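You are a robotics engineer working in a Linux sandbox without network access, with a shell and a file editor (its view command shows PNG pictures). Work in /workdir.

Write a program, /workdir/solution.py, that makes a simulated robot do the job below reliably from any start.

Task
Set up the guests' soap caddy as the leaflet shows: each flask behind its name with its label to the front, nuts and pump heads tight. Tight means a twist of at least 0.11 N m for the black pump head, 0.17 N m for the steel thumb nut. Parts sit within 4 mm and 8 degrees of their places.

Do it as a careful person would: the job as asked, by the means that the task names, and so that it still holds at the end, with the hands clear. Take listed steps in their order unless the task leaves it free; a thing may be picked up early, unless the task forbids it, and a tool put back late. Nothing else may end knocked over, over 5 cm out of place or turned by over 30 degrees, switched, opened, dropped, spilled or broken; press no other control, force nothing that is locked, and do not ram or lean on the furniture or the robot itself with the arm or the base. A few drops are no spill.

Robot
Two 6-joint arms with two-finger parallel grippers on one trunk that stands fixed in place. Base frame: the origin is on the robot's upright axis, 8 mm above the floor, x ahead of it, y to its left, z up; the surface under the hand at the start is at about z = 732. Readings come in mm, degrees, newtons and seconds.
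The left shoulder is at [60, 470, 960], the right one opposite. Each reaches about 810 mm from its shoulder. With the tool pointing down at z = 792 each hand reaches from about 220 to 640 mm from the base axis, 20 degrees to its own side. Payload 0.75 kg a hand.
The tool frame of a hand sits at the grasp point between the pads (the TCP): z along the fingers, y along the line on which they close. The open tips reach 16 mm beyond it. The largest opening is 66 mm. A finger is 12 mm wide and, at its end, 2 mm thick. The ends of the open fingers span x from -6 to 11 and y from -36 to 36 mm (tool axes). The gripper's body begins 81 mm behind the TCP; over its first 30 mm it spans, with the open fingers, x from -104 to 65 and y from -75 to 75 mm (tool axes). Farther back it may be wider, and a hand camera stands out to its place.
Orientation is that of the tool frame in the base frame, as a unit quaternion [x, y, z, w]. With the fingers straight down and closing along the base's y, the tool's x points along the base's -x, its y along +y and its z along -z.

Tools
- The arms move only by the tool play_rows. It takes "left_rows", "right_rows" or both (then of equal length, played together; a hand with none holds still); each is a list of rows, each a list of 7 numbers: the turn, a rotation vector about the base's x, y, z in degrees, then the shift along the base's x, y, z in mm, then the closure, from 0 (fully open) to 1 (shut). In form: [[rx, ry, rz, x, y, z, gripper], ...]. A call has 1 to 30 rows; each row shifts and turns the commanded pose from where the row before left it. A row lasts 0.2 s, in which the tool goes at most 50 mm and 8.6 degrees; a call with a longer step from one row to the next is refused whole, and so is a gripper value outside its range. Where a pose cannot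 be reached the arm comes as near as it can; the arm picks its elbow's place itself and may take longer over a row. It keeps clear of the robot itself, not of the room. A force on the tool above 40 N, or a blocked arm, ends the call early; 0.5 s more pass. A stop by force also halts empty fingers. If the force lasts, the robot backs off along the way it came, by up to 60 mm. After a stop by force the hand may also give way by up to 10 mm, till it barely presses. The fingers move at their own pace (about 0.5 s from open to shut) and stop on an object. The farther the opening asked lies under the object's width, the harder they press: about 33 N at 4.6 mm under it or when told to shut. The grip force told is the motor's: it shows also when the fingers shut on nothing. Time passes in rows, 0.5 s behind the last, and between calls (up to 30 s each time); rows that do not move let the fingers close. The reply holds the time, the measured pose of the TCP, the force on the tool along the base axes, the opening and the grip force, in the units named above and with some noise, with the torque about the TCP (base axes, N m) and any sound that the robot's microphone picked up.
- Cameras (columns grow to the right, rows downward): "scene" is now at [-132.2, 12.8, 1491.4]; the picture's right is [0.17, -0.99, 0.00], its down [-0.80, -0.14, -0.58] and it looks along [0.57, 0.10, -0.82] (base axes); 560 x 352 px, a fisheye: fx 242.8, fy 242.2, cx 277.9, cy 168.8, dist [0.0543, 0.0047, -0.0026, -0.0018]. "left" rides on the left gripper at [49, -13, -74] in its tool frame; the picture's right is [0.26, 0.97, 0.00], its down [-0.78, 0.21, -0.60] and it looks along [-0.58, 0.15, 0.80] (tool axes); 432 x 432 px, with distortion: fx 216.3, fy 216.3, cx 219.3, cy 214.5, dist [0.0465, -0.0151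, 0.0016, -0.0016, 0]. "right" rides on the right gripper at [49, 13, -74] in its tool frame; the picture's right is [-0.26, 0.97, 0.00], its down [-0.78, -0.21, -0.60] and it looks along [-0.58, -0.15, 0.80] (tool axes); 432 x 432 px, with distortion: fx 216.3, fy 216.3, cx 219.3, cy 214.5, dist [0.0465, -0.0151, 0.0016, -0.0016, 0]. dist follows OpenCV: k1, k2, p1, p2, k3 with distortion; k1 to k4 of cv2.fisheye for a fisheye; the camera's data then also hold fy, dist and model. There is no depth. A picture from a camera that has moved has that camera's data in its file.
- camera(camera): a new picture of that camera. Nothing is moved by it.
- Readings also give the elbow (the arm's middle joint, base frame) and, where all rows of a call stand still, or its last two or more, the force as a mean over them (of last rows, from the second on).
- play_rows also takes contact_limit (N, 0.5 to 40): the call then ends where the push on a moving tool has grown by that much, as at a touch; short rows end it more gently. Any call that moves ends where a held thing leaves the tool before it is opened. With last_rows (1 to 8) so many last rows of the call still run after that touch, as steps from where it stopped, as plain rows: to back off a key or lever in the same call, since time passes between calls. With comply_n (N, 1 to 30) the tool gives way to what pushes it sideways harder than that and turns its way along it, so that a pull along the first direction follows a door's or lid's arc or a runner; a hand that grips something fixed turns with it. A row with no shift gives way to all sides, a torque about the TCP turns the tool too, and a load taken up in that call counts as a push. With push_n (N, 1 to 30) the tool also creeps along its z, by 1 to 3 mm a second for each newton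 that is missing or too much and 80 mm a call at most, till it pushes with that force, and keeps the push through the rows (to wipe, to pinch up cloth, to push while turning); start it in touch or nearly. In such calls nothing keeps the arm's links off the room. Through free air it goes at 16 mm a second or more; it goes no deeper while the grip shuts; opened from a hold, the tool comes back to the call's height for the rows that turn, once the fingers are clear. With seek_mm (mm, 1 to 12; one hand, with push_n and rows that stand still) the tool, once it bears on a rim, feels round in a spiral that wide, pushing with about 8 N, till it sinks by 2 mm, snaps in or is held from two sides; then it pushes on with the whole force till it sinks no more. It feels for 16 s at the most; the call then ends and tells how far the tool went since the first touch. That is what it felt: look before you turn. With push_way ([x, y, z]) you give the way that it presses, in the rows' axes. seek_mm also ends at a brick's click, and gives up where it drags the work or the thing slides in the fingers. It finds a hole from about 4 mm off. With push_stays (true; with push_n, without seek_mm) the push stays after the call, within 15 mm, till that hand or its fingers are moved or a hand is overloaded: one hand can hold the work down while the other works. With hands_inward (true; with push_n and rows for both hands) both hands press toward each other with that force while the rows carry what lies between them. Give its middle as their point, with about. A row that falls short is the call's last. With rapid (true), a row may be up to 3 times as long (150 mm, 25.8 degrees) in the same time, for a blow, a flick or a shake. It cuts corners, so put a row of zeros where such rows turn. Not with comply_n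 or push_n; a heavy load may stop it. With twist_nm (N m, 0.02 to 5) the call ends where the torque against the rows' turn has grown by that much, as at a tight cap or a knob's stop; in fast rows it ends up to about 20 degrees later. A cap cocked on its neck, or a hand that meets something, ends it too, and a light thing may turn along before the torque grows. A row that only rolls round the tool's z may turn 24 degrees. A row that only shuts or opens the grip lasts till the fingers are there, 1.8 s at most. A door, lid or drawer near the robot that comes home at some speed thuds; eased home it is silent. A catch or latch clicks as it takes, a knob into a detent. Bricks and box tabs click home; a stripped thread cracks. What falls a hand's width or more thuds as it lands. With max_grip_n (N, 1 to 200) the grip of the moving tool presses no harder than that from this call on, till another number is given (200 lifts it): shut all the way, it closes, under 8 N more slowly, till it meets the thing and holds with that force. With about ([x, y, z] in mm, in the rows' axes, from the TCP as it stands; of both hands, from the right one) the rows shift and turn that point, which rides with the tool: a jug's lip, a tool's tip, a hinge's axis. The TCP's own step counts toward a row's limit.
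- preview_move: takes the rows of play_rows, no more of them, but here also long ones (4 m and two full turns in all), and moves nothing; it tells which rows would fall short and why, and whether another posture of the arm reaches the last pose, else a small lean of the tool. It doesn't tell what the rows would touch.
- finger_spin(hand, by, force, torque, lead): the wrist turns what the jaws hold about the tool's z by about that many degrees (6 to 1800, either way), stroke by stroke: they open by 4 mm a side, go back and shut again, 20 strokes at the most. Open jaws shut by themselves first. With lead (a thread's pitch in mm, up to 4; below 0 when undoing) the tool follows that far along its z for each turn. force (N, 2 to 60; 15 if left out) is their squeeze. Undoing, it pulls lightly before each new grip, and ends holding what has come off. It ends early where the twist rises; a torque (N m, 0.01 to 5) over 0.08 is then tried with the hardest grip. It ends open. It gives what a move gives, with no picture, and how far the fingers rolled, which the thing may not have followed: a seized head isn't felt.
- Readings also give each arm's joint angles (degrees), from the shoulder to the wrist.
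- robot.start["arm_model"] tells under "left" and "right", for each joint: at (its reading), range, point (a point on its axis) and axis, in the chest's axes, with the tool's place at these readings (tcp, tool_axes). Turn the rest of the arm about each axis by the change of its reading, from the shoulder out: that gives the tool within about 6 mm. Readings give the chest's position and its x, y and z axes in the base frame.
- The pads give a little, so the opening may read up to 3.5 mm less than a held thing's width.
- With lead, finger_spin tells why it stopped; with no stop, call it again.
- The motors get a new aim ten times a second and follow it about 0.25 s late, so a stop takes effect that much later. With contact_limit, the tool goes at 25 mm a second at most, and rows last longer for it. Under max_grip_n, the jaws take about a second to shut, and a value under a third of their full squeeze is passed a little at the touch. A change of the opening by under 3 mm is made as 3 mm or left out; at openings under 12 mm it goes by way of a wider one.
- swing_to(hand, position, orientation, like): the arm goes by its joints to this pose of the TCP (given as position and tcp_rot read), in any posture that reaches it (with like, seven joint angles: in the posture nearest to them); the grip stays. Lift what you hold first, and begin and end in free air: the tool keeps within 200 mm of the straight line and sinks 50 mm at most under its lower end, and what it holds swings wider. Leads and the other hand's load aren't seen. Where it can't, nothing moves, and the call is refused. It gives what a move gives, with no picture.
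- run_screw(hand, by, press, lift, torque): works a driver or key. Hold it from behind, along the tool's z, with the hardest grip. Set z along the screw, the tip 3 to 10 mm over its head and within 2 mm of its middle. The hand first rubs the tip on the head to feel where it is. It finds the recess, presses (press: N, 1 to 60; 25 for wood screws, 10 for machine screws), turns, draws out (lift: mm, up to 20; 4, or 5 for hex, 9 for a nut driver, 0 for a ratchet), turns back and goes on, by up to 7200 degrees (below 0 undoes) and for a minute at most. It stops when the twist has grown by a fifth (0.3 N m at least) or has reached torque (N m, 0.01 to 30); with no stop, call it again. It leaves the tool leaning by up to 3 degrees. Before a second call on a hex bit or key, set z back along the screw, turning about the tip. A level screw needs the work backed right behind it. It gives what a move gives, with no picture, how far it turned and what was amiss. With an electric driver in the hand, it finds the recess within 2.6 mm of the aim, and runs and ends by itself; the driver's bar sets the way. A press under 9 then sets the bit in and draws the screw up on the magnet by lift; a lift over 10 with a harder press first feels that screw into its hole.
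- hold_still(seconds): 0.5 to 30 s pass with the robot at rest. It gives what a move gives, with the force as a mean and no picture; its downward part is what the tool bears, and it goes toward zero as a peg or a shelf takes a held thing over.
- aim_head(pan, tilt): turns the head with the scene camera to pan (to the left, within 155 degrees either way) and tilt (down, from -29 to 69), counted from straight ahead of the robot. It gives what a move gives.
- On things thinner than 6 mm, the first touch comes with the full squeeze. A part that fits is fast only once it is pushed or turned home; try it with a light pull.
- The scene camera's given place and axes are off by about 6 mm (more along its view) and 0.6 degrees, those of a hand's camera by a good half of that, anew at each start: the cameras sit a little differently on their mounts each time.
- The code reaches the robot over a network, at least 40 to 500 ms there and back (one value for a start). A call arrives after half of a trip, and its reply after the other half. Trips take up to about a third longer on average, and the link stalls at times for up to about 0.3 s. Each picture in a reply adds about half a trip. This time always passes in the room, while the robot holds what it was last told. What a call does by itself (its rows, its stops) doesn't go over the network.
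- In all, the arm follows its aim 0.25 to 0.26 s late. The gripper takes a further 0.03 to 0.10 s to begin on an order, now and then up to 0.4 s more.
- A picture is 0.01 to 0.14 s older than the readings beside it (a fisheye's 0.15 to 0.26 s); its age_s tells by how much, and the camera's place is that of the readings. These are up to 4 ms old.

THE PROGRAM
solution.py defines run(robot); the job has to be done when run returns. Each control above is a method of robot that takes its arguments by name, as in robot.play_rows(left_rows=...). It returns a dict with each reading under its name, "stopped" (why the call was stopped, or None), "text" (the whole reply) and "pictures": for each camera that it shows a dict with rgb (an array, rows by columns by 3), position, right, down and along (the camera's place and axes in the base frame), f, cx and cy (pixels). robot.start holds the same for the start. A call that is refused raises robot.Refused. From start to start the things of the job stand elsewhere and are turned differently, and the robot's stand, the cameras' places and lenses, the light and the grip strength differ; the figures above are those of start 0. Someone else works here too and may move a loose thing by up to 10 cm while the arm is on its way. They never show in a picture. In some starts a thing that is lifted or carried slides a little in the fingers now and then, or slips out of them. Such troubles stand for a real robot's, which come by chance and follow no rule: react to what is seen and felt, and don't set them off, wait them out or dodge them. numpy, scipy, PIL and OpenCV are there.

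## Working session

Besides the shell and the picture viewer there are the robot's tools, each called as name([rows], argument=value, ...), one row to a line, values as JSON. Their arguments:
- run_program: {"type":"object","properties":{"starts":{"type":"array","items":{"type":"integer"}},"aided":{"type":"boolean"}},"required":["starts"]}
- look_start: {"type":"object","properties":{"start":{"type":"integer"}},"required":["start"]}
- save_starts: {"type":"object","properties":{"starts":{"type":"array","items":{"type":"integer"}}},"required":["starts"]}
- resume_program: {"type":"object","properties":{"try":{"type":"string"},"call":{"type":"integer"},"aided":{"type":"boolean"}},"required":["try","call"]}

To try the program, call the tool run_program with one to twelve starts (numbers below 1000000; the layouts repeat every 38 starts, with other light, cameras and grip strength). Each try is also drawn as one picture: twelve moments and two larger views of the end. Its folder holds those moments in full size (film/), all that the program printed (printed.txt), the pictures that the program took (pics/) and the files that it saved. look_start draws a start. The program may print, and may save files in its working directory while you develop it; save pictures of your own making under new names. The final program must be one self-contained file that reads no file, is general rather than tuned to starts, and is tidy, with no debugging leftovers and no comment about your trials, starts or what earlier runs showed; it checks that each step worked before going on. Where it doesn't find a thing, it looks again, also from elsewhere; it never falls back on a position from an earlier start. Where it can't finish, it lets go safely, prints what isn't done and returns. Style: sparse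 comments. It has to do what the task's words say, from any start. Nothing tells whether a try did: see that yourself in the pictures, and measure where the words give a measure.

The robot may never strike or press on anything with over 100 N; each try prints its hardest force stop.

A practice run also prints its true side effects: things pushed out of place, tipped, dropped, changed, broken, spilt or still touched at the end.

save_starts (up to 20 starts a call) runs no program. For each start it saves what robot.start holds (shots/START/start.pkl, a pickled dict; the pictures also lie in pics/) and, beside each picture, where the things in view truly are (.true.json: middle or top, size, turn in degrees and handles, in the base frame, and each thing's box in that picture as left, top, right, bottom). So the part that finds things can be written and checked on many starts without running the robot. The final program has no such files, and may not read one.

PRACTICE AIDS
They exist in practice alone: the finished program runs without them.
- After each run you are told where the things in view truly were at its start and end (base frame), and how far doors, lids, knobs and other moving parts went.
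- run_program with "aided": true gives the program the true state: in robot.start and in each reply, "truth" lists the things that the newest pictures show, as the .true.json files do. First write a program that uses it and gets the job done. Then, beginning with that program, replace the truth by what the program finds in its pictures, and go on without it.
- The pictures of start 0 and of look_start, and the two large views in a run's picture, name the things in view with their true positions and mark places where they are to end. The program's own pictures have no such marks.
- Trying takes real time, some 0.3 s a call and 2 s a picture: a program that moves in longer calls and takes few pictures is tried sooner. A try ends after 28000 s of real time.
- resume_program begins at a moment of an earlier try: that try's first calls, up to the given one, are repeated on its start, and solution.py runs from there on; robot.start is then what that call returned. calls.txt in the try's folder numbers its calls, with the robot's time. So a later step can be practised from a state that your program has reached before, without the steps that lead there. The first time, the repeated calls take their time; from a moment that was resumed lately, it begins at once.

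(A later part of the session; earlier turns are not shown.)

```bash
cd /workdir; grep -h 'choose dish' runs/052*/log.txt | awk '{print $3}' | sort | uniq -c; grep -h 'choose dish caddy' runs/052*/log.txt | sed -E 's/ +/ /g; s/ choose dish caddy//; s/True \[[^]]*\]//' | cut -c1-60 | tr '\n' ';'; echo; grep -hE '\] left (dish|plate)' runs/0{41,52}*/log.txt | sed -E 's/ +/ /g; s/.*left//' | sort | tr '\n' ';'; grep -h 'choose plate' runs/052_start384/log.txt
```

```text
      4 caddy
      6 left
      2 right
     12 table
 [0.11, 0.1]  e[-143.6 129.9 -272.7 2.7]; [0.11, 0.12]  e[-143.6 128.4 -276.9 4.6]; [0.13, 0.11]  e[-143.7 129.8 -274.1 3.1]; [0.29, 0.29]  e[-0.1 5.9 -2.3 -5.5];
 dish 0.00/0/0.0 e[179.2 3.5 1.8 -0.9]; dish 0.00/363/0.0 e[ -2.4 -44. -85.3 -3.9]; dish 0.76/312/2.3 e[-179.5 -5.1 0.4 -5.2]; dish 0.77/298/2.2 e[-179.5 -5.4 0.7 -5.6]; dish 0.77/333/2.2 e[-179.6 -4.6 0. -4.9]; dish 0.78/232/2.8 e[-0.3 -3.6 -4.2 -1.9]; dish 0.79/162/2.5 e[-178.4 -5.5 -1.5 -4.2]; dish 0.79/182/2.5 e[176.8 11.2 1.3 -4.1]; dish 0.79/202/3.2 e[-179.7 7.4 -5.6 -6.5]; dish 0.79/327/0.8 e[-179.3 10.5 -0.5 -3.4]; dish 0.79/360/4.0 e[-0.4 -5. -0.3 -3.9]; dish 0.80/202/1.9 e[-179.4 21.1 3.4 -5.6]; dish 0.80/360/0.8 e[ 0.1 1.6 4.6 -5.1]; dish 0.80/360/3.8 e[-0.6 -1.9 -1.1 -4. ]; dish 0.80/364/1.1 e[-0.5 -2.2 -0.7 -3.9]; dish 0.80/368/1.3 e[179.1 20. 3.4 -5.7]; dish 0.80/370/1.6 e[179. 20.9 1.3 -5.1]; dish 0.80/392/1.0 e[178.9 20.7 1.4 -4.9]; dish 0.80/392/1.2 e[179.1 19.5 3.1 -5.6]; dish 0.81/304/3.1 e[-179.5 10.1 -1.2 -3.5]; dish 0.81/358/0.5 e[-180. 8. -5.2 -4.6]; dish 0.81/358/0.9 e[-0. 2.7 2.8 -4.6]; dish 0.81/363/0.3 e[178.9 21.1 1.1 -5.1]; dish 0.81/368/0.4 e[179.1 20. 3.1 -5.8]; dish 0.81/382/0.8 e[-0.6 -2.8 -0.9 -4. ]; dish 0.82/170/1.2 e[ 0.3 0. 3.6 -4.2]; dish 0.82/170/1.3 e[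 0.7 1.1 1.8 -4.2]; dish 0.82/207/1.5 e[ 0.4 0.8 4.1 -1.9]; dish 0.82/213/1.7 e[ 0.7 -4.1 -0.1 -1.5]; dish 0.82/232/0.7 e[-0.3 -2.7 -1.3 -4. ]; dish 0.82/310/0.9 e[-179.5 10.2 -1. -3.5]; dish 0.82/326/3.0 e[-0. 1.9 3.6 -5.2]; dish 0.82/327/3.0 e[-0.1 2.4 0.7 -4.7]; dish 0.82/340/1.4 e[-0.1 2.7 1.9 -4.6]; dish 0.82/345/2.2 e[ 0.5 1.2 2.4 -1.7]; dish 0.82/350/0.6 e[ 0.5 1.3 2.5 -1.6]; dish 0.82/364/0.7 e[ 0.2 -3.2 0.5 -4.3]; dish 0.82/364/2.0 e[180. 8. -5.4 -4.6]; dish 0.82/376/1.0 e[ 0.7 -4.2 -0.8 -1.7]; dish 0.82/376/1.2 e[ 0.5 0.7 3.2 -1.7]; dish 0.82/390/2.5 e[ 0.3 -3.3 0.5 -4.3]; dish 0.82/474/2.2 e[-0.1 -4.3 -4.4 -4.7]; dish 0.83/344/0.6 e[-0.1 1.8 4. -5.2]; dish 0.83/351/0.5 e[ 0.6 -3.8 -1.4 -1.6]; dish 0.83/366/0.5 e[179.1 2.5 -2.9 -2.4]; dish 0.83/382/1.3 e[180. 7.6 -4.8 -4.7]; dish 0.83/386/1.2 e[ 0.2 -4.4 0.9 -4.2]; dish 0.83/532/1.8 e[-0.2 -3.4 -4.6 -3.7]; dish 0.84/202/2.0 e[178.6 20.8 1.5 -4.8]; dish 0.84/222/1.3 e[178.7 2.2 -3. -1.5]; dish 0.84/224/1.4 e[179.3 4.7 2.1 -2.6]; dish 0.84/230/1.5 e[-0.4 -4.4 1.8 -4.2]; dish 0.84/231/0.8 e[-0.3 -3.7 -3.8 -1.6]; dish 0.84/232/0.8 e[-0. -5.1 -3. -3.1]; dish 0.84/278/2.3 e[179.3 3.8 3.5 -2.4]; dish 0.84/322/2.4 e[179.2 2.5 -2.6 -2.6]; dish 0.84/350/2.2 e[ 0.6 -3.6 -1.5 -1.7]; dish 0.84/369/0.8 e[179.4 4.7 2.2 -2.7]; dish 0.85/345/0.6 e[179.2 2.6 -2.8 -2.5]; dish 0.85/345/1.3 e[179.3 4.6 2.6 -2.9]; dish [ -0.1 -6.2 179.5 -0.2 1.5 -2.1]; dish [ -0.1 3.7 -179.4 0.7 1.1 0.2]; dish [ -1.3 1.5 -179.8 1.6 -0.3 -0.9]; dish [ 0.1 0.1 -179.7 -0.1 0. -1.7]; dish [ 0.5 0. -1. 2.2 -1.5 0.1]; dish [ 0.7 -0.4 -0.1 -0.3 -1. -1.5]; dish [ 0.7 2.4 -0.3 -2.3 1.2 1.9]; dish [ 1.7 0. -0.2 0.9 0.2 -2.6]; dish [ 2.3 -1.3 -0.3 5.4 1. 1.3]; dish [ 3.7 -0.2 -0. 1. 1. -1.4]; dish [ 6.5 -0.4 -0.8 -0. 1. -3. ]; dish [-0.3 -0.3 -1.1 0.3 0.7 -2.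 ]; dish [-0.4 -1. -1. 1. 2.4 1.1]; dish [-0.5 -0.1 0.5 3.9 1.3 0.3]; dish [-1.3 -0.4 -1.6 -1.9 0.5 -0.3]; dish [0.1 0.1 0.4 0.2 0. 0.5]; dish [2.8 0.3 0.8 0.9 0.9 0.1]; dish [8.1 0.2 0.1 0.8 2.4 2.8]; plate 0.45/453/3.1 | stand 0.58/141/0.6 | teal f 0.70/22/1.2 | pink f 0.58/228/5.3 | orange 0.56/248/1.2 | caddy 0.63/100/2.9 e[ 0.8 4.6 -0.6 -0.2] | first 0.54/87/1.6 e[119.3 5.2 -0.6 0.4]; plate 0.62/66/1.8 | stand 0.46/207/2.6 | first 0.50/190/1.4 e[119.2 13.6 -1.5 -2.8]; plate 0.65/474/1.5 | pink f 0.72/173/3.2 | orange 0.65/213/3.2 | first 0.57/166/1.6 | caddy 0.83/70/0.7 e[ 2.3 -1.3 -3.6 -4.6] | third 0.55/384/1.2 e[ 3. -2.9 -1.8 -4.8]; plate 0.66/49/0.7 | first 0.64/105/1.4 | third 0.61/540/1.3 e[ 2.6 -2.8 -1.5 -4.1]; plate 0.66/582/1.0 | pink f 0.69/235/2.6 | orange 0.24/205/3.5 | first 0.49/164/1.2 | caddy 0.65/140/2.5 e[ 1.1 0.1 -2.4 -4.5] | third 0.59/316/0.6 e[ 1.4 -2.2 -2.3 -4.7]; plate 0.67/372/3.0 | stand 0.75/249/0.6 | pink f 0.61/50/3.1 | orange 0.64/147/2.1 | first 0.48/42/0.6 e[103.3 3.5 7.2 -0.3]; plate 0.68/273/1.4 | stand 0.72/74/0.4 | teal f 0.35/90/0.4 | pink f 0.63/108/2.3 | caddy 0.72/70/0.3 e[-0.8 3.5 -0.8 -2.8] | second 0.56/40/0.2 e[91.9 1.7 0.3 -1.6]; plate 0.68/397/1.8 | stand 0.57/230/3.0 | orange 0.68/338/6.1 | caddy 0.23/260/2.3 e[-0.6 15.9 -0.9 -3.7] | first 0.69/159/0.7 e[118.5 13.3 -1.5 -1.3]; plate 0.68/557/5.5 | pink f 0.70/244/3.9 | orange 0.48/153/4.2 | first 0.57/168/1.0 | caddy 0.65/160/2.6 e[ 1. -0.3 -3. -4.4] | third 0.54/334/0.9 e[ 2.7 -3.7 -2.8 -4.4]; plate 0.69/465/2.9 | stand 0.65/332/3.5 | first 0.72/160/1.4 e[178.5 16.4 -4. -2.9]; plate 0.69/473/2.6 | second 0.72/164/1.2 e[87.3 3.6 -1.4 -0.7]; plate 0.70/320/2.4 | first 0.66/171/1.3 e[-139.6 -2.2 -1.7 -4.9]; plate 0.70/345/5.2 | stand 0.74/198/1.0 | pink f 0.83/46/0.2 | orange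 0.71/142/1.3 | first 0.68/38/1.0 e[109.5 2.9 5.9 -1.1]; plate 0.70/465/5.5 | stand 0.57/134/1.8 | teal f 0.78/20/0.4 | pink f 0.64/231/4.3 | orange 0.45/254/3.4 | caddy 0.71/115/0.5 e[ 0.6 7.3 -3.5 -0.7] | first 0.42/82/2.0 e[118.9 6.1 0.6 0.2]; plate 0.70/516/1.2 | pink f 0.74/198/2.2 | orange 0.28/226/1.1 | first 0.38/171/1.2 | caddy 0.70/100/2.3 e[ 1.1 0.2 -2.3 -4.5] | third 0.60/357/0.5 e[ 1.5 -2.4 -1.3 -5. ]; plate 0.71/304/1.2 | stand 0.74/93/0.4 | teal f 0.38/90/0.8 | pink f 0.73/108/1.9 | caddy 0.75/84/0.6 e[-0.8 3.5 -0.9 -2.8] | second 0.59/48/1.3 e[91.8 2.8 1. -1.8]; plate 0.71/308/1.0 | stand 0.75/112/0.6 | teal f 0.42/87/1.3 | pink f 0.71/111/3.2 | caddy 0.75/89/1.0 e[-0.8 3.5 -1. -2.8] | second 0.52/54/0.6 e[92.9 2.8 -1. -3.5]; plate 0.71/310/1.1 | stand 0.75/98/0.5 | teal f 0.39/88/1.0 | pink f 0.73/111/2.3 | caddy 0.74/84/0.6 e[-0.8 3.5 -0.9 -2.8] | second 0.55/51/0.4 e[93. 3.4 -1.1 -3.3]; plate 0.71/348/1.0 | stand 0.48/240/2.3 | orange 0.72/502/2.8 | caddy 0.27/415/1.3 e[-0.5 16.6 -1.4 -3.8] | first 0.60/176/4.4 e[118.4 12.9 -1.9 -1.5]; plate 0.71/371/0.7 | stand 0.72/222/0.4 | pink f 0.82/64/0.2 | orange 0.68/146/1.4 | caddy 0.63/45/0.3 e[0.9 3.6 7. 0.9] | first 0.48/46/1.6 e[107.9 3.1 5.9 0.6]; plate 0.71/406/1.0 | stand 0.58/239/2.0 | orange 0.67/405/3.4 | caddy 0.24/295/1.4 e[-0.5 16.3 -1.3 -3.8] | first 0.76/168/2.9 e[118.3 16.1 -3.1 -3.1]; plate 0.71/429/2.3 | stand 0.62/327/0.9 | pink f 0.62/184/4.8 | orange 0.52/174/0.9 | first 0.52/96/1.4 e[64.7 8.9 1. -2.5]; plate 0.71/506/2.3 | pink f 0.71/202/3.9 | orange 0.27/233/2.6 | first 0.56/170/1.4 | caddy 0.61/110/3.8 e[ 1. -0. -2.7 -4.5] | third 0.59/363/0.2 e[ 2.6 -2.8 -2.5 -4.6]; plate 0.71/508/0.7 | third 0.54/310/1.9 e[-129.6 10. 0.9 -4.5]; plate 0.71/520/0.8 | pink f 0.69/210/3.7 | orange 0.28/231/2.5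 | first 0.55/170/1.5 | caddy 0.60/100/3.1 e[ 1. 0.1 -2.6 -4.5] | third 0.60/360/0.3 e[ 2.2 -3.3 -2.1 -4. ]; plate 0.72/31/1.5 | stand 0.72/376/1.4 | third 0.70/544/1.1 e[ 0.1 -0.3 0.7 -3.9]; plate 0.72/369/0.8 | stand 0.71/228/0.7 | pink f 0.82/64/0.2 | orange 0.66/147/1.5 | caddy 0.70/45/0.3 e[1. 3.5 7.1 0.9] | first 0.44/48/1.0 e[108.2 2.6 6. 0.7]; plate 0.72/375/1.7 | stand 0.71/237/1.7 | pink f 0.82/64/0.7 | orange 0.68/144/2.0 | caddy 0.64/45/0.6 e[0.9 3.5 7.1 0.8] | first 0.55/48/0.6 e[107.9 4. 7.1 0. ]; plate 0.72/438/2.3 | stand 0.63/324/2.2 | pink f 0.52/182/6.2 | orange 0.53/182/1.2 | first 0.49/88/1.8 e[64.7 8.7 1.3 -3.4]; plate 0.72/462/0.6 | stand 0.49/382/0.5 | pink f 0.62/192/1.0 | orange 0.53/260/0.9 | caddy 0.75/105/1.0 e[-1.1 1.1 -1.1 0.4] | first 0.39/80/1.1 e[-164. -0.5 -1. 1.3]; plate 0.72/462/0.8 | stand 0.49/395/0.5 | pink f 0.61/190/1.3 | orange 0.54/258/1.1 | caddy 0.67/110/0.8 e[-1.1 1.4 -1.1 0.4] | first 0.33/80/0.7 e[-163.2 -0.1 -0.9 0.9]; plate 0.72/462/1.3 | stand 0.48/389/1.3 | pink f 0.60/196/3.4 | orange 0.54/258/1.4 | caddy 0.67/110/1.7 e[-1. 1.5 -0.8 0.3] | first 0.48/82/2.7 e[-163.1 0.3 -0.8 0.4]; plate 0.72/471/1.7 | third 0.61/327/1.0 e[ 1.7 8.9 -4. -0.1]; plate 0.72/509/0.7 | stand 0.64/321/0.5 | teal f 0.57/142/0.7 | pink f 0.57/160/1.8 | caddy 0.72/100/0.3 e[-1.1 4. -0.4 -3. ] | second 0.12/88/1.2 e[98.3 0.7 3.2 -0. ]; plate 0.72/517/1.3 | pink f 0.71/209/2.8 | orange 0.51/232/3.3 | first 0.56/172/0.3 | caddy 0.67/90/2.9 e[ 1. 0.1 -2.5 -4.5] | third 0.61/357/0.2 e[ 2.6 -2.6 -1.5 -4.2]; plate 0.72/538/1.1 | pink f 0.72/167/2.0 | orange 0.25/222/2.2 | first 0.55/174/1.9 | caddy 0.64/135/2.9 e[ 1. 0.1 -2.4 -4.5] | third 0.59/330/0.7 e[ 2.5 -2.6 -2.4 -5.1]; plate 0.72/595/1.6 | stand 0.78/37/1.5 | second 0.71/212/3.3 e[-3.1 8.6 -3.3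 -0.1]; plate 0.72/617/0.8 | pink f 0.72/208/3.0 | orange 0.73/139/3.0 | first 0.50/116/0.6 | caddy 0.60/190/1.2 e[ 1.1 0.2 -2.3 -4.5] | third 0.63/334/1.2 e[ 1.9 -2.2 -2.8 -5.4]; plate 0.73/341/1.6 | second 0.72/182/1.1 e[155.6 4.2 -1.6 -0.7]; plate 0.73/357/1.0 | stand 0.74/225/0.5 | pink f 0.77/48/1.5 | orange 0.68/141/1.6 | first 0.30/38/0.8 e[103.4 2.5 5.3 -0.1]; plate 0.73/360/2.1 | stand 0.75/198/0.4 | pink f 0.81/64/0.6 | orange 0.71/146/0.8 | first 0.49/42/1.4 e[107.9 1.9 5.8 0.9]; plate 0.73/409/2.3 | second 0.74/177/1.4 e[96.8 9.9 -0.8 -3.6]; plate 0.73/410/1.0 | stand 0.49/219/3.0 | orange 0.70/458/2.8 | caddy 0.28/395/1.3 e[-0.5 16.5 -1.5 -3.8] | first 0.69/164/0.5 e[118.5 15. -3.7 -3.8]; plate 0.73/423/1.9 | stand 0.63/322/0.4 | pink f 0.67/183/2.9 | orange 0.52/183/0.5 | caddy 0.43/40/0.1 e[-0.2 8.2 1.5 -3.4] | first 0.53/94/1.4 e[64.5 8.9 0.8 -2.6]; plate 0.73/461/1.4 | second 0.66/120/1.6 e[111.4 3.3 -0.3 -0.5]; plate 0.73/471/0.7 | third 0.63/255/1.1 e[ 1.4 9.1 -3.9 -0.3]; plate 0.73/485/1.2 | third 0.65/266/2.6 e[ 1.2 9.2 -4. -0.5]; plate 0.73/503/0.6 | stand 0.66/312/0.5 | teal f 0.58/146/0.9 | pink f 0.57/164/1.4 | caddy 0.73/80/0.4 e[-1.1 4. -0.5 -3. ] | second 0.39/74/2.2 e[92.7 1.5 2.3 -3.1]; plate 0.73/508/1.4 | stand 0.65/324/1.5 | teal f 0.56/144/1.3 | pink f 0.56/162/2.2 | caddy 0.67/95/0.8 e[-1. 3.9 -0.5 -3. ] | second 0.48/84/0.8 e[97.5 2.4 0.7 -3.5]; plate 0.73/509/0.9 | stand 0.65/324/0.8 | teal f 0.58/142/1.1 | pink f 0.58/164/1.5 | caddy 0.67/90/0.7 e[-1.1 4. -0.5 -3. ] | second 0.24/93/0.6 e[97.4 0.9 2.9 -0.9]; plate 0.73/530/1.9 | third 0.74/252/3.9 e[-1.1 -2.2 -1. -5.1]; plate 0.73/636/0.9 | stand 0.61/284/0.3 | third 0.71/334/1.1 e[-0.7 0.2 0.7 -3.9]; plate 0.74/358/2.0 | stand 0.71/242/2.4 | pink f 0.76/46/2.4 | orange 0.63/146/2.7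 | first 0.52/42/1.3 e[100.9 2.7 5.8 -0.1]; plate 0.74/360/7.1 | stand 0.70/160/0.5 | pink f 0.78/117/3.3 | orange 0.71/130/0.9 | caddy 0.73/55/2.3 e[ 6. -8. 2.8 -1.1] | first 0.49/76/1.2 e[119.9 5.7 -2.8 -0.2]; plate 0.74/387/1.9 | second 0.75/280/4.3 e[ 0.8 7.7 -4.4 -0.1]; plate 0.74/423/2.2 | second 0.73/238/3.2 e[-1.4 8.4 -4. -0.2]; plate 0.74/452/2.8 | stand 0.56/141/0.6 | teal f 0.78/27/0.7 | pink f 0.65/236/0.8 | orange 0.59/256/1.3 | caddy 0.73/105/1.7 e[ 0.2 5.2 0.4 -0.2] | first 0.42/84/1.7 e[119.5 5.8 0.6 0.1]; plate 0.74/455/1.6 | stand 0.57/142/0.5 | teal f 0.79/27/0.9 | pink f 0.63/236/0.7 | orange 0.61/255/1.0 | caddy 0.76/105/1.1 e[ 0.1 5.3 0.6 -0.2] | first 0.48/84/2.2 e[118.8 6.3 -0.2 -0. ]; plate 0.74/456/0.7 | stand 0.55/331/0.7 | pink f 0.61/192/0.7 | orange 0.54/260/0.9 | caddy 0.73/90/0.4 e[-1.1 1. -1.2 0.4] | first 0.45/81/3.0 e[-163.5 -0. -1.5 0.8]; plate 0.74/483/0.7 | third 0.53/304/1.9 e[-118.8 10.9 0.6 -4.5]; plate 0.74/535/1.3 | third 0.59/309/3.1 e[-0.6 -2.4 -1.1 -5. ]; plate 0.74/552/2.3 | third 0.66/262/1.9 e[-111.1 10.8 0.3 -3.2]; plate 0.74/553/1.3 | stand 0.80/39/1.2 | second 0.77/208/1.9 e[ 0.2 8.2 -3.2 1.6]; plate 0.74/566/1.4 | second 0.65/237/2.7 e[-0.2 -2.4 -1.8 -5. ]; plate 0.74/583/1.2 | second 0.69/228/2.6 e[ 1.3 -0.6 -1.8 -4.9]; plate 0.74/697/4.1 | teal f 0.75/320/3.2 | pink f 0.76/274/2.2 | orange 0.67/250/3.1 | second 0.56/204/2.2 | caddy 0.32/685/1.9 e[ 0.2 6.3 -3.4 -1.2] | third 0.60/345/0.8 e[ 1.9 7.2 -4.3 -1.3]; plate 0.75/330/1.8 | second 0.66/178/2.4 e[34.7 18.2 -3. -2.8]; plate 0.75/356/1.5 | first 0.73/147/2.7 e[127.6 -4.1 0.3 -4. ]; plate 0.75/386/2.0 | second 0.68/177/2.3 e[126.2 1.9 6.6 1.8]; plate 0.75/403/1.6 | second 0.67/162/1.0 e[94. 2. 7.6 1.5]; plate 0.75/413/2.3 | stand 0.62/322/0.9 | pink f 0.71/184/2.7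 | orange 0.55/194/0.6 | first 0.63/93/1.0 e[63.2 8.7 2.5 -3.7]; plate 0.75/462/1.6 | stand 0.63/156/0.5 | teal f 0.63/164/0.6 | pink f 0.60/254/1.4 | orange 0.53/264/0.8 | caddy 0.66/165/1.4 e[-0.5 5. 1. 0.4] | first 0.32/50/0.8 e[120.8 6.6 -0.5 -0.5]; plate 0.75/471/0.8 | stand 0.60/380/0.6 | teal f 0.64/141/1.0 | pink f 0.67/272/1.6 | orange 0.67/278/0.4 | caddy 0.57/275/1.4 e[ 0.3 7.9 -3.4 -1.3] | first 0.59/69/2.7 e[73.3 9. -3.5 -0.7]; plate 0.75/488/0.5 | stand 0.63/362/1.9 | teal f 0.60/134/2.1 | pink f 0.67/272/2.3 | orange 0.66/274/0.8 | caddy 0.55/315/1.9 e[ 0.2 8. -4.5 -1.4] | first 0.51/75/3.7 e[73. 8.6 -4.5 -0.1]; plate 0.75/510/1.4 | third 0.57/315/2.7 e[ 0.6 -2.7 -1.5 -4.8]; plate 0.75/545/1.1 | stand 0.76/70/0.4 | second 0.75/273/2.4 e[-0.1 8. -3.6 -0.9]; plate 0.75/549/1.4 | stand 0.77/57/0.5 | second 0.77/274/3.0 e[-0.9 8.1 -2.9 -0.8]; plate 0.75/679/1.8 | stand 0.63/285/1.2 | third 0.71/273/1.3 e[-0.2 0.4 0.6 -3.9]; plate 0.75/742/0.9 | stand 0.74/243/1.0 | teal f 0.73/144/1.3 | pink f 0.79/216/1.1 | orange 0.68/202/2.2 | first 0.73/98/0.6 | second 0.67/104/0.9 | caddy 0.46/184/0.4 e[-0.3 6.8 -3.7 -1.1] | third 0.57/511/0.7 e[ 2.3 9. -3.5 -0.4]; plate 0.76/333/1.2 | second 0.73/182/3.1 e[-121.1 17.4 -2.8 0.2]; plate 0.76/455/0.6 | stand 0.57/140/0.5 | teal f 0.76/28/0.8 | pink f 0.63/232/0.6 | orange 0.61/255/1.0 | caddy 0.72/120/0.9 e[ 0.1 5.4 0.7 -0.2] | first 0.58/84/1.6 e[119.2 5.5 0. -0.2]; plate 0.76/455/0.6 | stand 0.60/135/0.8 | teal f 0.72/32/1.4 | pink f 0.62/226/2.1 | orange 0.58/250/1.1 | caddy 0.71/105/0.8 e[-0.3 5.1 -0.5 -0.2] | first 0.36/93/2.6 e[118.7 5.4 -0.6 0. ]; plate 0.76/458/0.5 | stand 0.58/136/0.4 | teal f 0.76/27/0.4 | pink f 0.63/230/0.9 | orange 0.61/258/1.1 | caddy 0.74/100/1.0 e[ 0. 5.5 0.7 -0.2] | first 0.53/88/1.1 e[119.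 5.4 0.4 -0.5]; plate 0.76/458/1.1 | stand 0.62/129/2.2 | teal f 0.80/32/1.6 | pink f 0.62/228/3.7 | orange 0.57/249/1.2 | caddy 0.75/110/1.2 e[-0.2 5. -0.4 -0.2] | first 0.54/88/0.8 e[119.8 5.7 -1.2 -0.2]; plate 0.76/460/1.9 | second 0.69/278/4.3 e[ 0.8 7.9 -4.2 -0.3]; plate 0.76/462/0.9 | stand 0.61/130/0.6 | teal f 0.75/30/1.5 | pink f 0.63/232/1.6 | orange 0.58/249/1.2 | caddy 0.72/110/0.1 e[-0.3 5.3 -0.6 -0.1] | first 0.54/84/1.4 e[119. 5.1 -1.3 -0.2]; plate 0.76/462/3.4 | stand 0.61/128/1.5 | teal f 0.68/18/2.4 | pink f 0.65/230/1.2 | orange 0.57/248/3.2 | caddy 0.67/110/3.3 e[-0.2 6.3 -0.3 -0.6] | first 0.55/87/2.0 e[118.9 5.6 -0.5 -0.1]; plate 0.76/480/0.4 | stand 0.61/388/0.9 | teal f 0.59/130/1.7 | pink f 0.68/273/1.1 | orange 0.67/273/0.5 | caddy 0.51/295/1.6 e[ 0.3 8. -4.4 -1.4] | first 0.67/72/3.3 e[73.1 9. -4.4 -0.3]; plate 0.76/482/0.5 | stand 0.60/381/0.7 | teal f 0.61/132/1.1 | pink f 0.68/272/0.9 | orange 0.67/272/0.4 | caddy 0.53/300/1.4 e[ 0.3 8. -4.4 -1.3] | first 0.65/72/2.9 e[73.1 8.8 -4. -0. ]; plate 0.76/483/0.7 | stand 0.66/332/1.0 | teal f 0.65/204/1.2 | pink f 0.48/204/0.4 | orange 0.53/146/1.9 | first 0.63/24/1.0 | caddy 0.46/313/1.4 e[ 0.5 0.2 -1.5 -4.7] | second 0.51/51/0.4 e[99.6 -2.7 -1. -4.8]; plate 0.76/492/0.7 | stand 0.68/324/1.0 | teal f 0.66/201/0.9 | pink f 0.48/204/1.3 | orange 0.47/142/1.8 | first 0.66/24/1.3 | caddy 0.49/328/1.0 e[ 0.5 0.3 -2.4 -4.8] | second 0.59/48/1.9 e[94.9 -2.4 -1.2 -4. ]; plate 0.76/494/1.5 | second 0.63/120/1.4 e[46.7 8.1 0.9 -2.8]; plate 0.76/494/2.1 | stand 0.67/327/2.0 | teal f 0.68/207/1.8 | pink f 0.45/210/4.3 | orange 0.46/146/2.7 | first 0.58/24/1.8 | caddy 0.49/333/1.4 e[ 0.5 0.3 -2.4 -4.8] | second 0.68/50/0.7 e[95.5 -1.9 -1.4 -4.8]; plate 0.76/516/0.8 | third 0.65/255/3.0 e[-95.8 10.6 0.6 -4.4];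 plate 0.76/532/1.3 | third 0.71/291/3.6 e[-1.6 -3.1 -1.2 -4.7]; plate 0.76/588/1.2 | third 0.76/261/3.1 e[ 0.1 -2.6 -1. -4.5]; plate 0.76/590/0.9 | third 0.79/258/2.9 e[-0.6 -2.9 -1.2 -4.5]; plate 0.76/600/1.6 | teal f 0.33/287/2.3 | pink f 0.71/224/2.1 | orange 0.73/152/0.9 | second 0.55/262/0.9 | caddy 0.34/860/2.0 e[ 0.2 6.4 -3.4 -1.2] | third 0.59/378/0.7 e[ 1.5 8.2 -3.7 -0.4]; plate 0.76/632/2.4 | third 0.72/261/2.3 e[ 0.9 11.3 -0.4 -3.9]; plate 0.76/648/1.1 | stand 0.62/284/0.9 | third 0.71/278/0.7 e[-0.1 0.3 0.7 -3.8]; plate 0.76/727/0.9 | stand 0.76/255/1.8 | teal f 0.71/116/1.3 | pink f 0.79/186/1.9 | orange 0.69/208/2.5 | first 0.72/96/2.0 | second 0.69/102/1.3 | caddy 0.36/128/1.0 e[ 0.5 8.7 -3.8 -1.1] | third 0.56/519/1.1 e[ 2.4 8.7 -3.4 -0.4]; plate 0.77/389/1.4 | second 0.74/171/1.6 e[-135.2 9.8 0.6 -3.8]; plate 0.77/433/2.5 | stand 0.72/171/0.8 | pink f 0.72/132/1.6 | orange 0.61/189/1.3 | caddy 0.74/65/1.0 e[-0. 3. -0.7 -1.7] | first 0.61/75/1.4 e[124.3 3.7 -1.2 -1.7]; plate 0.77/455/0.5 | stand 0.61/130/0.6 | teal f 0.01/26/0.1 | pink f 0.65/222/0.7 | orange 0.61/242/1.5 | caddy 0.65/110/0.4 e[-0.5 5.8 -0.6 -0.7] | first 0.47/90/2.1 e[118.9 5.7 -0.9 -0.3]; plate 0.77/455/0.6 | stand 0.57/136/1.3 | teal f 0.76/33/1.8 | pink f 0.62/228/2.4 | orange 0.57/249/1.1 | caddy 0.75/110/0.7 e[-0.3 5. -0.4 -0.2] | first 0.65/81/1.8 e[119.1 5.9 -1. -2.4]; plate 0.77/455/1.1 | stand 0.59/128/1.2 | teal f 0.02/22/0.2 | pink f 0.65/228/0.4 | orange 0.60/249/2.2 | caddy 0.71/105/1.4 e[-0.4 6.3 -0.3 -0.6] | first 0.47/88/2.5 e[119.3 6. -0.8 0.1]; plate 0.77/456/1.2 | stand 0.61/129/2.5 | teal f 0.82/14/1.8 | pink f 0.64/225/0.9 | orange 0.58/249/2.5 | caddy 0.73/110/1.2 e[ 0.1 6. -0.4 -0.7] | first 0.39/87/3.6 e[119.9 5.1 -0.8 0. ]; plate 0.77/458/0.5 | stand 0.59/135/0.5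 | teal f 0.79/28/1.0 | pink f 0.64/232/2.1 | orange 0.58/252/1.1 | caddy 0.74/105/0.6 e[-0.3 5.2 -0.6 -0.1] | first 0.45/87/2.3 e[119.1 5.2 -1. 0.2]; plate 0.77/458/0.6 | stand 0.62/129/1.1 | teal f 0.06/26/0.1 | pink f 0.65/228/0.8 | orange 0.60/242/1.8 | caddy 0.70/100/0.9 e[-0.5 5.6 -0.5 -0.7] | first 0.49/88/2.5 e[118.8 5. -0.1 -0.2]; plate 0.77/458/0.7 | stand 0.59/134/0.9 | teal f 0.75/30/1.1 | pink f 0.63/225/2.3 | orange 0.58/249/1.1 | caddy 0.70/115/0.6 e[-0.3 5.1 -0.6 -0.2] | first 0.57/81/1.9 e[118.8 5.1 -0.3 0. ]; plate 0.77/459/0.6 | stand 0.60/132/0.5 | teal f 0.74/30/1.4 | pink f 0.64/232/1.7 | orange 0.58/252/1.1 | caddy 0.67/110/0.5 e[-0.3 5.2 -0.6 -0.1] | first 0.52/90/1.8 e[118.8 5.7 -0.5 0.2]; plate 0.77/462/0.5 | stand 0.59/135/0.6 | teal f 0.74/30/1.0 | pink f 0.62/231/1.6 | orange 0.59/252/1.1 | caddy 0.74/110/0.7 e[-0.3 5.3 -0.6 -0.1] | first 0.47/87/2.1 e[118.7 5.5 -0.7 0. ]; plate 0.77/463/0.7 | stand 0.62/129/1.5 | teal f 0.11/26/0.6 | pink f 0.65/230/1.4 | orange 0.59/242/2.0 | caddy 0.74/105/0.9 e[-0.5 5.6 -0.5 -0.7] | first 0.50/82/1.9 e[118.9 5.5 -0.2 0.3]; plate 0.77/476/0.6 | stand 0.60/159/0.6 | teal f 0.62/171/0.4 | pink f 0.59/250/1.5 | orange 0.55/261/0.7 | caddy 0.69/160/0.6 e[-0.5 5.9 1.1 0.4] | first 0.52/54/0.5 e[119.3 5.3 -0.6 -0.5]; plate 0.77/476/0.7 | stand 0.59/159/0.6 | teal f 0.62/166/0.4 | pink f 0.60/248/1.6 | orange 0.55/261/0.7 | caddy 0.70/165/0.6 e[-0.5 5.9 1. 0.4] | first 0.51/52/0.5 e[119.3 5.4 -0.1 0.3]; plate 0.77/478/0.8 | stand 0.61/158/0.6 | teal f 0.62/174/0.8 | pink f 0.60/246/1.6 | orange 0.55/261/0.8 | caddy 0.65/180/0.9 e[-0.5 5.9 1.1 0.4] | first 0.53/50/0.7 e[119.2 5.7 -0.6 -0.5]; plate 0.77/481/2.9 | stand 0.67/105/0.6 | teal f 0.58/146/1.0 | pink f 0.70/160/1.3 | orange 0.71/96/2.2 | second 0.53/38/0.4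 e[95.7 0.1 -0.5 -6.2]; plate 0.77/493/1.9 | stand 0.56/164/0.8 | teal f 0.56/146/1.0 | pink f 0.73/160/1.3 | orange 0.71/98/2.3 | second 0.61/42/0.7 e[93.2 -0.9 1. -4.6]; plate 0.77/498/0.6 | stand 0.68/324/0.8 | teal f 0.66/206/0.8 | pink f 0.46/207/1.0 | orange 0.48/144/1.8 | first 0.65/24/1.0 | caddy 0.46/338/0.8 e[ 0.5 0.3 -2.4 -4.8] | second 0.60/50/2.2 e[94.6 -2.3 -1. -4.2]; plate 0.77/498/0.7 | stand 0.67/328/0.6 | teal f 0.67/206/0.8 | pink f 0.46/207/0.7 | orange 0.50/142/1.9 | first 0.63/24/0.8 | caddy 0.48/333/1.0 e[ 0.5 0.3 -2.4 -4.8] | second 0.61/48/1.3 e[95.8 -3. -1.9 -4.1]; plate 0.77/499/0.7 | third 0.63/254/3.3 e[-95.5 10.4 1. -4.3]; plate 0.77/502/1.7 | third 0.73/258/2.8 e[-0.6 -2. -1.4 -5. ]; plate 0.77/503/0.7 | third 0.51/309/2.9 e[-112.3 10. 0.7 -4.2]; plate 0.77/506/1.0 | third 0.56/308/1.6 e[-109.8 9.4 0.1 -2.6]; plate 0.77/569/1.4 | stand 0.79/30/1.6 | second 0.67/254/1.3 e[ 0.6 7.5 -4.7 1.5]; plate 0.77/681/1.6 | teal f 0.72/276/2.4 | pink f 0.75/246/1.7 | orange 0.70/230/2.0 | second 0.56/225/2.1 | caddy 0.30/830/1.6 e[ 0.2 6.4 -3.4 -1.2] | third 0.58/374/0.4 e[ 1.5 7.1 -3.8 -1. ]; plate 0.78/321/1.1 | third 0.67/516/0.7 e[ 2.3 7.9 -3.9 0.7]; plate 0.78/419/0.6 | stand 0.71/170/0.5 | pink f 0.69/129/0.7 | orange 0.60/190/1.0 | caddy 0.62/55/1.0 e[ 0.1 3.3 -0.8 -1.7] | first 0.55/75/0.9 e[119.9 3.7 -1.9 -1.5]; plate 0.78/425/2.8 | stand 0.70/170/0.7 | pink f 0.68/128/1.1 | orange 0.59/190/0.8 | caddy 0.77/65/1.3 e[ 0.1 3.3 -0.7 -1.7] | first 0.67/75/0.6 e[121.1 3.8 -1.4 -1.8]; plate 0.78/427/0.4 | stand 0.70/170/0.6 | pink f 0.71/134/0.3 | orange 0.61/189/1.1 | caddy 0.79/60/0.9 e[ 0.1 3.4 -0.8 -1.7] | first 0.63/74/1.8 e[120.4 3.4 -2.1 -0.9]; plate 0.78/428/1.0 | stand 0.73/171/1.0 | pink f 0.67/130/2.1 | orange 0.60/190/1.2 | caddy 0.72/70/0.7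 e[-0. 3. -1.5 -1.7] | first 0.54/74/1.4 e[124. 3.7 -2.5 -0.9]; plate 0.78/431/1.3 | stand 0.71/171/0.9 | pink f 0.71/132/1.5 | orange 0.61/190/1.2 | caddy 0.74/60/0.6 e[ 0. 3.1 -0.8 -1.7] | first 0.67/75/2.0 e[123.9 3.7 -2.1 -1.6]; plate 0.78/433/1.3 | stand 0.72/183/2.0 | pink f 0.65/128/3.2 | orange 0.62/192/1.5 | caddy 0.67/70/1.2 e[ 0.1 2.7 -1.5 -1.6] | first 0.43/80/2.0 e[124.2 3.2 -1.7 -1.6]; plate 0.78/454/0.8 | stand 0.61/129/1.1 | teal f 0.07/22/0.6 | pink f 0.66/230/0.6 | orange 0.59/250/2.0 | caddy 0.74/115/1.5 e[-0.4 5.9 -0.4 -0.6] | first 0.41/90/2.8 e[118.9 5.8 -0.9 0.3]; plate 0.78/455/0.6 | stand 0.60/135/0.2 | teal f 0.83/18/0.6 | pink f 0.63/220/0.4 | orange 0.58/240/0.9 | caddy 0.74/110/0.8 e[-0.3 5.7 0.5 0.2] | first 0.58/84/0.6 e[119.2 5.3 0.8 0.7]; plate 0.78/456/0.5 | stand 0.61/129/0.7 | teal f 0.00/26/0.0 | pink f 0.65/230/0.9 | orange 0.61/242/1.6 | caddy 0.67/110/0.6 e[-0.5 5.7 -0.6 -0.7] | first 0.49/87/2.1 e[119.2 5.2 -0.7 -0.3]; plate 0.78/456/0.8 | stand 0.58/138/0.3 | teal f 0.80/22/0.4 | pink f 0.65/216/1.3 | orange 0.58/243/1.2 | caddy 0.70/105/1.6 e[-0.3 5.7 1.4 0.2] | first 0.59/88/1.1 e[120. 5.4 0.3 0.2]; plate 0.78/458/0.6 | stand 0.57/136/0.8 | teal f 0.77/20/0.7 | pink f 0.65/222/0.5 | orange 0.59/242/1.0 | caddy 0.69/110/1.5 e[-0.3 5.7 0.7 0.1] | first 0.55/88/1.7 e[119. 6. 0.3 0.6]; plate 0.78/458/0.6 | stand 0.60/130/0.5 | teal f 0.01/26/0.1 | pink f 0.64/222/0.6 | orange 0.61/242/1.6 | caddy 0.68/105/0.6 e[-0.5 5.7 -0.6 -0.7] | first 0.40/90/2.0 e[118.6 5.5 -0.2 -0. ]; plate 0.78/459/1.6 | stand 0.60/132/0.7 | teal f 0.78/21/0.0 | pink f 0.63/224/1.5 | orange 0.59/244/1.1 | caddy 0.66/110/2.1 e[-0.2 5.7 0.9 0.1] | first 0.52/84/1.3 e[118.3 6.2 0.9 -0.1]; plate 0.78/460/0.6 | stand 0.58/134/0.9 | teal f 0.32/18/1.7 | pink f 0.64/228/0.5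 | orange 0.59/250/1.9 | caddy 0.75/110/0.5 e[ 0. 6.1 -0.4 -0.7] | first 0.42/88/3.4 e[119.9 5.7 -0.8 0.1]; plate 0.78/460/0.7 | stand 0.57/136/1.0 | teal f 0.71/21/0.7 | pink f 0.65/230/1.0 | orange 0.59/244/0.9 | caddy 0.70/100/1.4 e[-0.2 5.7 0.8 0.1] | first 0.51/88/2.0 e[118.4 5.5 0.6 0.5]; plate 0.78/460/0.7 | stand 0.61/130/0.8 | teal f 0.10/20/0.7 | pink f 0.64/226/0.6 | orange 0.59/250/1.8 | caddy 0.75/115/0.4 e[-0. 6.1 -0.4 -0.7] | first 0.32/87/2.3 e[119.9 5.1 -0.1 0.4]; plate 0.78/460/0.8 | stand 0.58/134/0.4 | teal f 0.77/21/0.7 | pink f 0.64/224/0.7 | orange 0.59/244/0.9 | caddy 0.69/110/1.3 e[-0.3 5.7 0.6 0.1] | first 0.52/84/1.0 e[118.6 5.9 1.2 0.4]; plate 0.78/460/1.8 | stand 0.60/129/0.8 | teal f 0.65/20/2.4 | pink f 0.65/231/1.3 | orange 0.59/246/2.7 | caddy 0.71/110/1.8 e[-0.3 5.8 -0.4 -0.6] | first 0.46/90/1.1 e[118.9 5.4 -0.5 0.4]; plate 0.78/462/0.9 | stand 0.57/136/1.0 | teal f 0.78/21/0.4 | pink f 0.64/225/1.2 | orange 0.59/246/1.0 | caddy 0.69/100/1.6 e[-0.2 5.7 0.8 0.1] | first 0.49/87/2.1 e[118.2 6.1 1. 0.8]; plate 0.78/476/1.3 | stand 0.61/160/0.4 | teal f 0.63/164/2.2 | pink f 0.59/250/2.0 | orange 0.56/262/0.8 | caddy 0.59/185/0.8 e[-0.5 5.9 1.2 0.4] | first 0.48/57/0.9 e[119.3 5.9 -0.5 -0. ]; plate 0.78/479/1.4 | second 0.67/266/3.5 e[-0.4 8.1 -3.2 -0.2]; plate 0.78/489/2.5 | stand 0.56/174/1.4 | teal f 0.55/144/1.2 | pink f 0.76/158/1.7 | orange 0.69/100/2.8 | second 0.47/39/1.3 e[93.7 -2.2 -0.6 -4.8]; plate 0.78/499/1.0 | third 0.66/249/3.3 e[-96.4 10.6 1. -4.3]; plate 0.78/523/0.8 | third 0.63/228/3.4 e[-106.1 11.4 0.6 -4.6]; plate 0.78/536/1.0 | third 0.62/228/2.5 e[-122. 10.1 0.6 -4.4]; plate 0.78/54/0.3 | stand 0.44/206/0.8 | first 0.52/195/1.2 e[118.9 13.6 -1.1 -2.9]; plate 0.78/543/0.9 | third 0.67/230/3.0 e[-97.2 10.5 0.7 -4.3]; plate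 0.78/623/0.6 | third 0.81/237/1.6 e[ 0.1 -3.4 -1.5 -3.3]; plate 0.78/658/2.3 | third 0.70/304/3.0 e[ 2.3 -1.4 -1.3 -4.8]; plate 0.78/938/0.7 e[178.9 15.6 0.1 -3. ]; plate 0.78/947/0.8 e[179.5 7.4 -3.8 -2.9]; plate 0.79/340/1.6 | first 0.68/160/2.2 e[42.9 -2.8 -0.1 -4.4]; plate 0.79/361/2.5 | stand 0.60/230/0.9 | pink f 0.80/120/1.1 | orange 0.72/128/1.0 | caddy 0.64/70/2.1 e[ 5.7 -7.3 3. -1. ] | first 0.43/80/0.7 e[120.3 5.5 -2.2 -0.2]; plate 0.79/385/1.5 | third 0.72/255/3.0 e[ 0.2 8.4 -2.7 -1.1]; plate 0.79/392/1.7 | stand 0.78/195/1.5 | third 0.44/304/2.0 e[-135.5 10.2 -0.6 -4.6]; plate 0.79/420/1.6 | second 0.70/174/2.4 e[134.9 3.8 1.5 -0.1]; plate 0.79/425/0.6 | stand 0.69/171/0.6 | pink f 0.71/134/0.5 | orange 0.61/188/1.0 | caddy 0.75/55/0.9 e[ 0.1 3.5 -0.8 -1.7] | first 0.58/76/2.1 e[120.3 4. -1.3 -1.1]; plate 0.79/427/0.5 | stand 0.70/170/0.6 | pink f 0.69/130/0.6 | orange 0.60/190/0.9 | caddy 0.68/60/1.0 e[ 0.1 3.4 -0.8 -1.7] | first 0.54/75/2.0 e[120.7 3.7 -2.2 -1. ]; plate 0.79/428/0.6 | stand 0.74/170/0.7 | pink f 0.69/132/2.0 | orange 0.62/190/1.1 | caddy 0.80/55/0.6 e[-0.4 1.5 2.4 -1.7] | first 0.68/82/1.7 e[122.6 4.6 -2.6 -2.1]; plate 0.79/429/0.7 | stand 0.71/170/0.5 | pink f 0.68/130/0.7 | orange 0.60/190/0.8 | caddy 0.67/75/1.2 e[ 0.1 3.3 -0.8 -1.7] | first 0.59/74/1.9 e[120.5 4.2 -2. -1.6]; plate 0.79/429/0.8 | stand 0.71/170/0.6 | pink f 0.69/130/1.4 | orange 0.62/192/1.1 | caddy 0.80/60/0.1 e[ 0.1 3.2 -0.6 -1.7] | first 0.66/78/0.6 e[123.4 4.2 -0.9 -2.1]; plate 0.79/432/1.1 | stand 0.72/172/1.0 | pink f 0.68/130/2.5 | orange 0.62/192/1.3 | caddy 0.72/60/1.0 e[ 0. 2.9 -1.4 -1.7] | first 0.54/74/2.0 e[124.1 4.2 -1.9 -1.3]; plate 0.79/435/1.6 | third 0.69/200/3.6 e[-0.8 7.8 -3.4 -1.1]; plate 0.79/448/1.4 | second 0.71/248/3.8 e[-0.4 8.1 -3.6 -0.1]; plate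 0.79/454/0.7 | stand 0.58/136/0.7 | teal f 0.80/22/0.4 | pink f 0.64/216/0.6 | orange 0.59/242/1.1 | caddy 0.67/105/1.3 e[-0.3 5.7 1.3 0.2] | first 0.50/87/0.9 e[121.1 6.6 0.2 -0.5]; plate 0.79/455/0.6 | stand 0.58/135/0.3 | teal f 0.83/21/0.7 | pink f 0.63/225/0.6 | orange 0.59/244/0.9 | caddy 0.70/110/1.2 e[-0.3 5.7 0.6 0.2] | first 0.52/84/1.8 e[119.2 5.8 0.7 0.1]; plate 0.79/457/0.5 | stand 0.61/129/0.7 | teal f 0.76/22/0.8 | pink f 0.64/231/0.8 | orange 0.60/243/1.1 | caddy 0.69/110/0.7 e[-0.1 5.8 1. 0.1] | first 0.53/88/1.1 e[120.7 5.9 0.6 -0.4]; plate 0.79/457/1.1 | stand 0.58/140/0.3 | teal f 0.82/21/0.4 | pink f 0.65/214/0.8 | orange 0.59/243/1.1 | caddy 0.67/110/1.2 e[-0.3 5.7 1.3 0.2] | first 0.65/92/1.6 e[119.7 3.9 0.7 -0.2]; plate 0.79/459/0.6 | stand 0.61/129/0.6 | teal f 0.75/24/1.0 | pink f 0.65/230/0.6 | orange 0.60/243/1.1 | caddy 0.65/110/0.7 e[-0.1 5.7 1. 0.1] | first 0.54/88/1.1 e[120.5 6.5 0.2 0. ]; plate 0.79/462/1.2 | stand 0.60/134/1.6 | teal f 0.82/20/0.2 | pink f 0.65/220/1.2 | orange 0.61/240/1.6 | caddy 0.74/110/1.3 e[-0.1 5.7 1. 0.1] | first 0.52/87/1.9 e[121.1 5.8 -0.2 -0.1]; plate 0.79/468/0.6 | stand 0.63/156/0.3 | teal f 0.62/165/0.5 | pink f 0.60/249/1.6 | orange 0.55/261/0.7 | caddy 0.66/165/0.5 e[-0.5 5.9 1. 0.4] | first 0.48/57/0.6 e[118.7 5.7 -0.4 -0. ]; plate 0.79/494/0.9 | third 0.61/250/2.4 e[-97.1 10.5 0.7 -4.4]; plate 0.79/552/1.1 | third 0.65/231/3.1 e[-91.3 9.8 0.8 -4.4]; plate 0.79/631/1.8 | stand 0.66/56/1.4 | third 0.76/294/3.4 e[ 0.9 -2.3 -1.4 -4.4]; plate 0.79/933/0.6 e[179.8 16.2 0.3 -3.3]; plate 0.80/306/1.4 | second 0.75/170/1.0 e[153. 8.6 -4.1 -1.4]; plate 0.80/318/2.3 | stand 0.63/165/1.0 | pink f 0.79/117/0.8 | orange 0.68/128/1.3 | caddy 0.38/48/0.7 e[ 0. 5.3 1.3 -1.2] | first 0.53/72/2.3 e[120.6 6.8 -0.2 -2.2];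 plate 0.80/355/0.8 | third 0.71/204/2.6 e[ 0.6 8.1 -3.1 -1.2]; plate 0.80/364/2.0 | stand 0.64/236/2.0 | pink f 0.77/120/0.9 | orange 0.70/132/2.2 | caddy 0.62/60/0.3 e[ 0.4 5.1 -0.4 -1. ] | first 0.41/78/1.8 e[120.2 5.2 -2.3 -0.6]; plate 0.80/489/2.0 | stand 0.56/174/3.5 | teal f 0.54/144/2.8 | pink f 0.71/158/3.9 | orange 0.66/100/5.8 | second 0.62/40/1.0 e[92.3 -0.4 0.6 -4.7]; plate 0.80/512/0.8 | third 0.73/218/3.5 e[ 0. 8.5 -3.7 -1.2]; plate 0.80/526/0.6 | third 0.73/222/3.2 e[-0.4 8.4 -4.2 -1.3]; plate 0.81/322/2.0 | second 0.70/177/2.1 e[74.5 17.7 -3.3 -1.6]; plate 0.81/358/3.5 | stand 0.65/210/0.7 | pink f 0.78/118/0.7 | orange 0.71/128/1.3 | caddy 0.69/70/0.5 e[ 0.5 4.4 -0.4 -1. ] | first 0.46/80/1.1 e[120.4 4.8 -1.7 -0.8]; plate 0.81/525/1.0 | third 0.77/192/1.8 e[ 0.2 7.8 -4. 0.3]; plate 0.81/940/0.9 e[-179.7 7.2 -2.8 -2.8]; plate 0.82/313/1.0 | second 0.72/142/1.6 e[120.6 8.6 -4.2 -0.6]; plate 0.82/36/2.0 | first 0.71/90/4.2 | third 0.62/540/1.7 e[ 1.6 -2.5 -1.9 -3.7]; plate [ -0.1 -0.2 -180. -0.7 0.3 -0.4]; plate [ -0.8 0.5 -179.9 -0.4 0.8 -1.1]; plate [ 0. -1.1 179.7 -0. 0.3 -0.1]; plate [ 0. 1.7 -0.2 1.6 0.9 0.3]; plate [ 0.4 0.1 -0.1 -0.2 0.7 -0.2]; plate [ 0.4 0.4 -0.1 1. -1.7 -0.7]; plate [ 0.6 0. 0.1 -1. 0.2 -1. ]; plate [-0.2 0.3 0. 0.3 -0.6 -1.7]; plate [-0.3 -0.1 -0.6 -0.7 0.9 -0.9]; plate [-0.3 0.2 -0.2 -0.2 -0.1 -1.3]; plate [-0.6 0.1 -0.1 1.2 -0.6 -1. ]; plate [-0.9 -0. -0.4 0.7 -0.3 0.2];   choose plate table [0.4, 0.4] True [251.5  23.5 759.6]  e[-179.3    0.5    2.5   -3.4]
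< truncated 24 characters >0.12] False
   choose plate table [0.27, 0.27] True [337.  -13.3 761.6]  e[-179.8   -3.     2.7    4.6]
```

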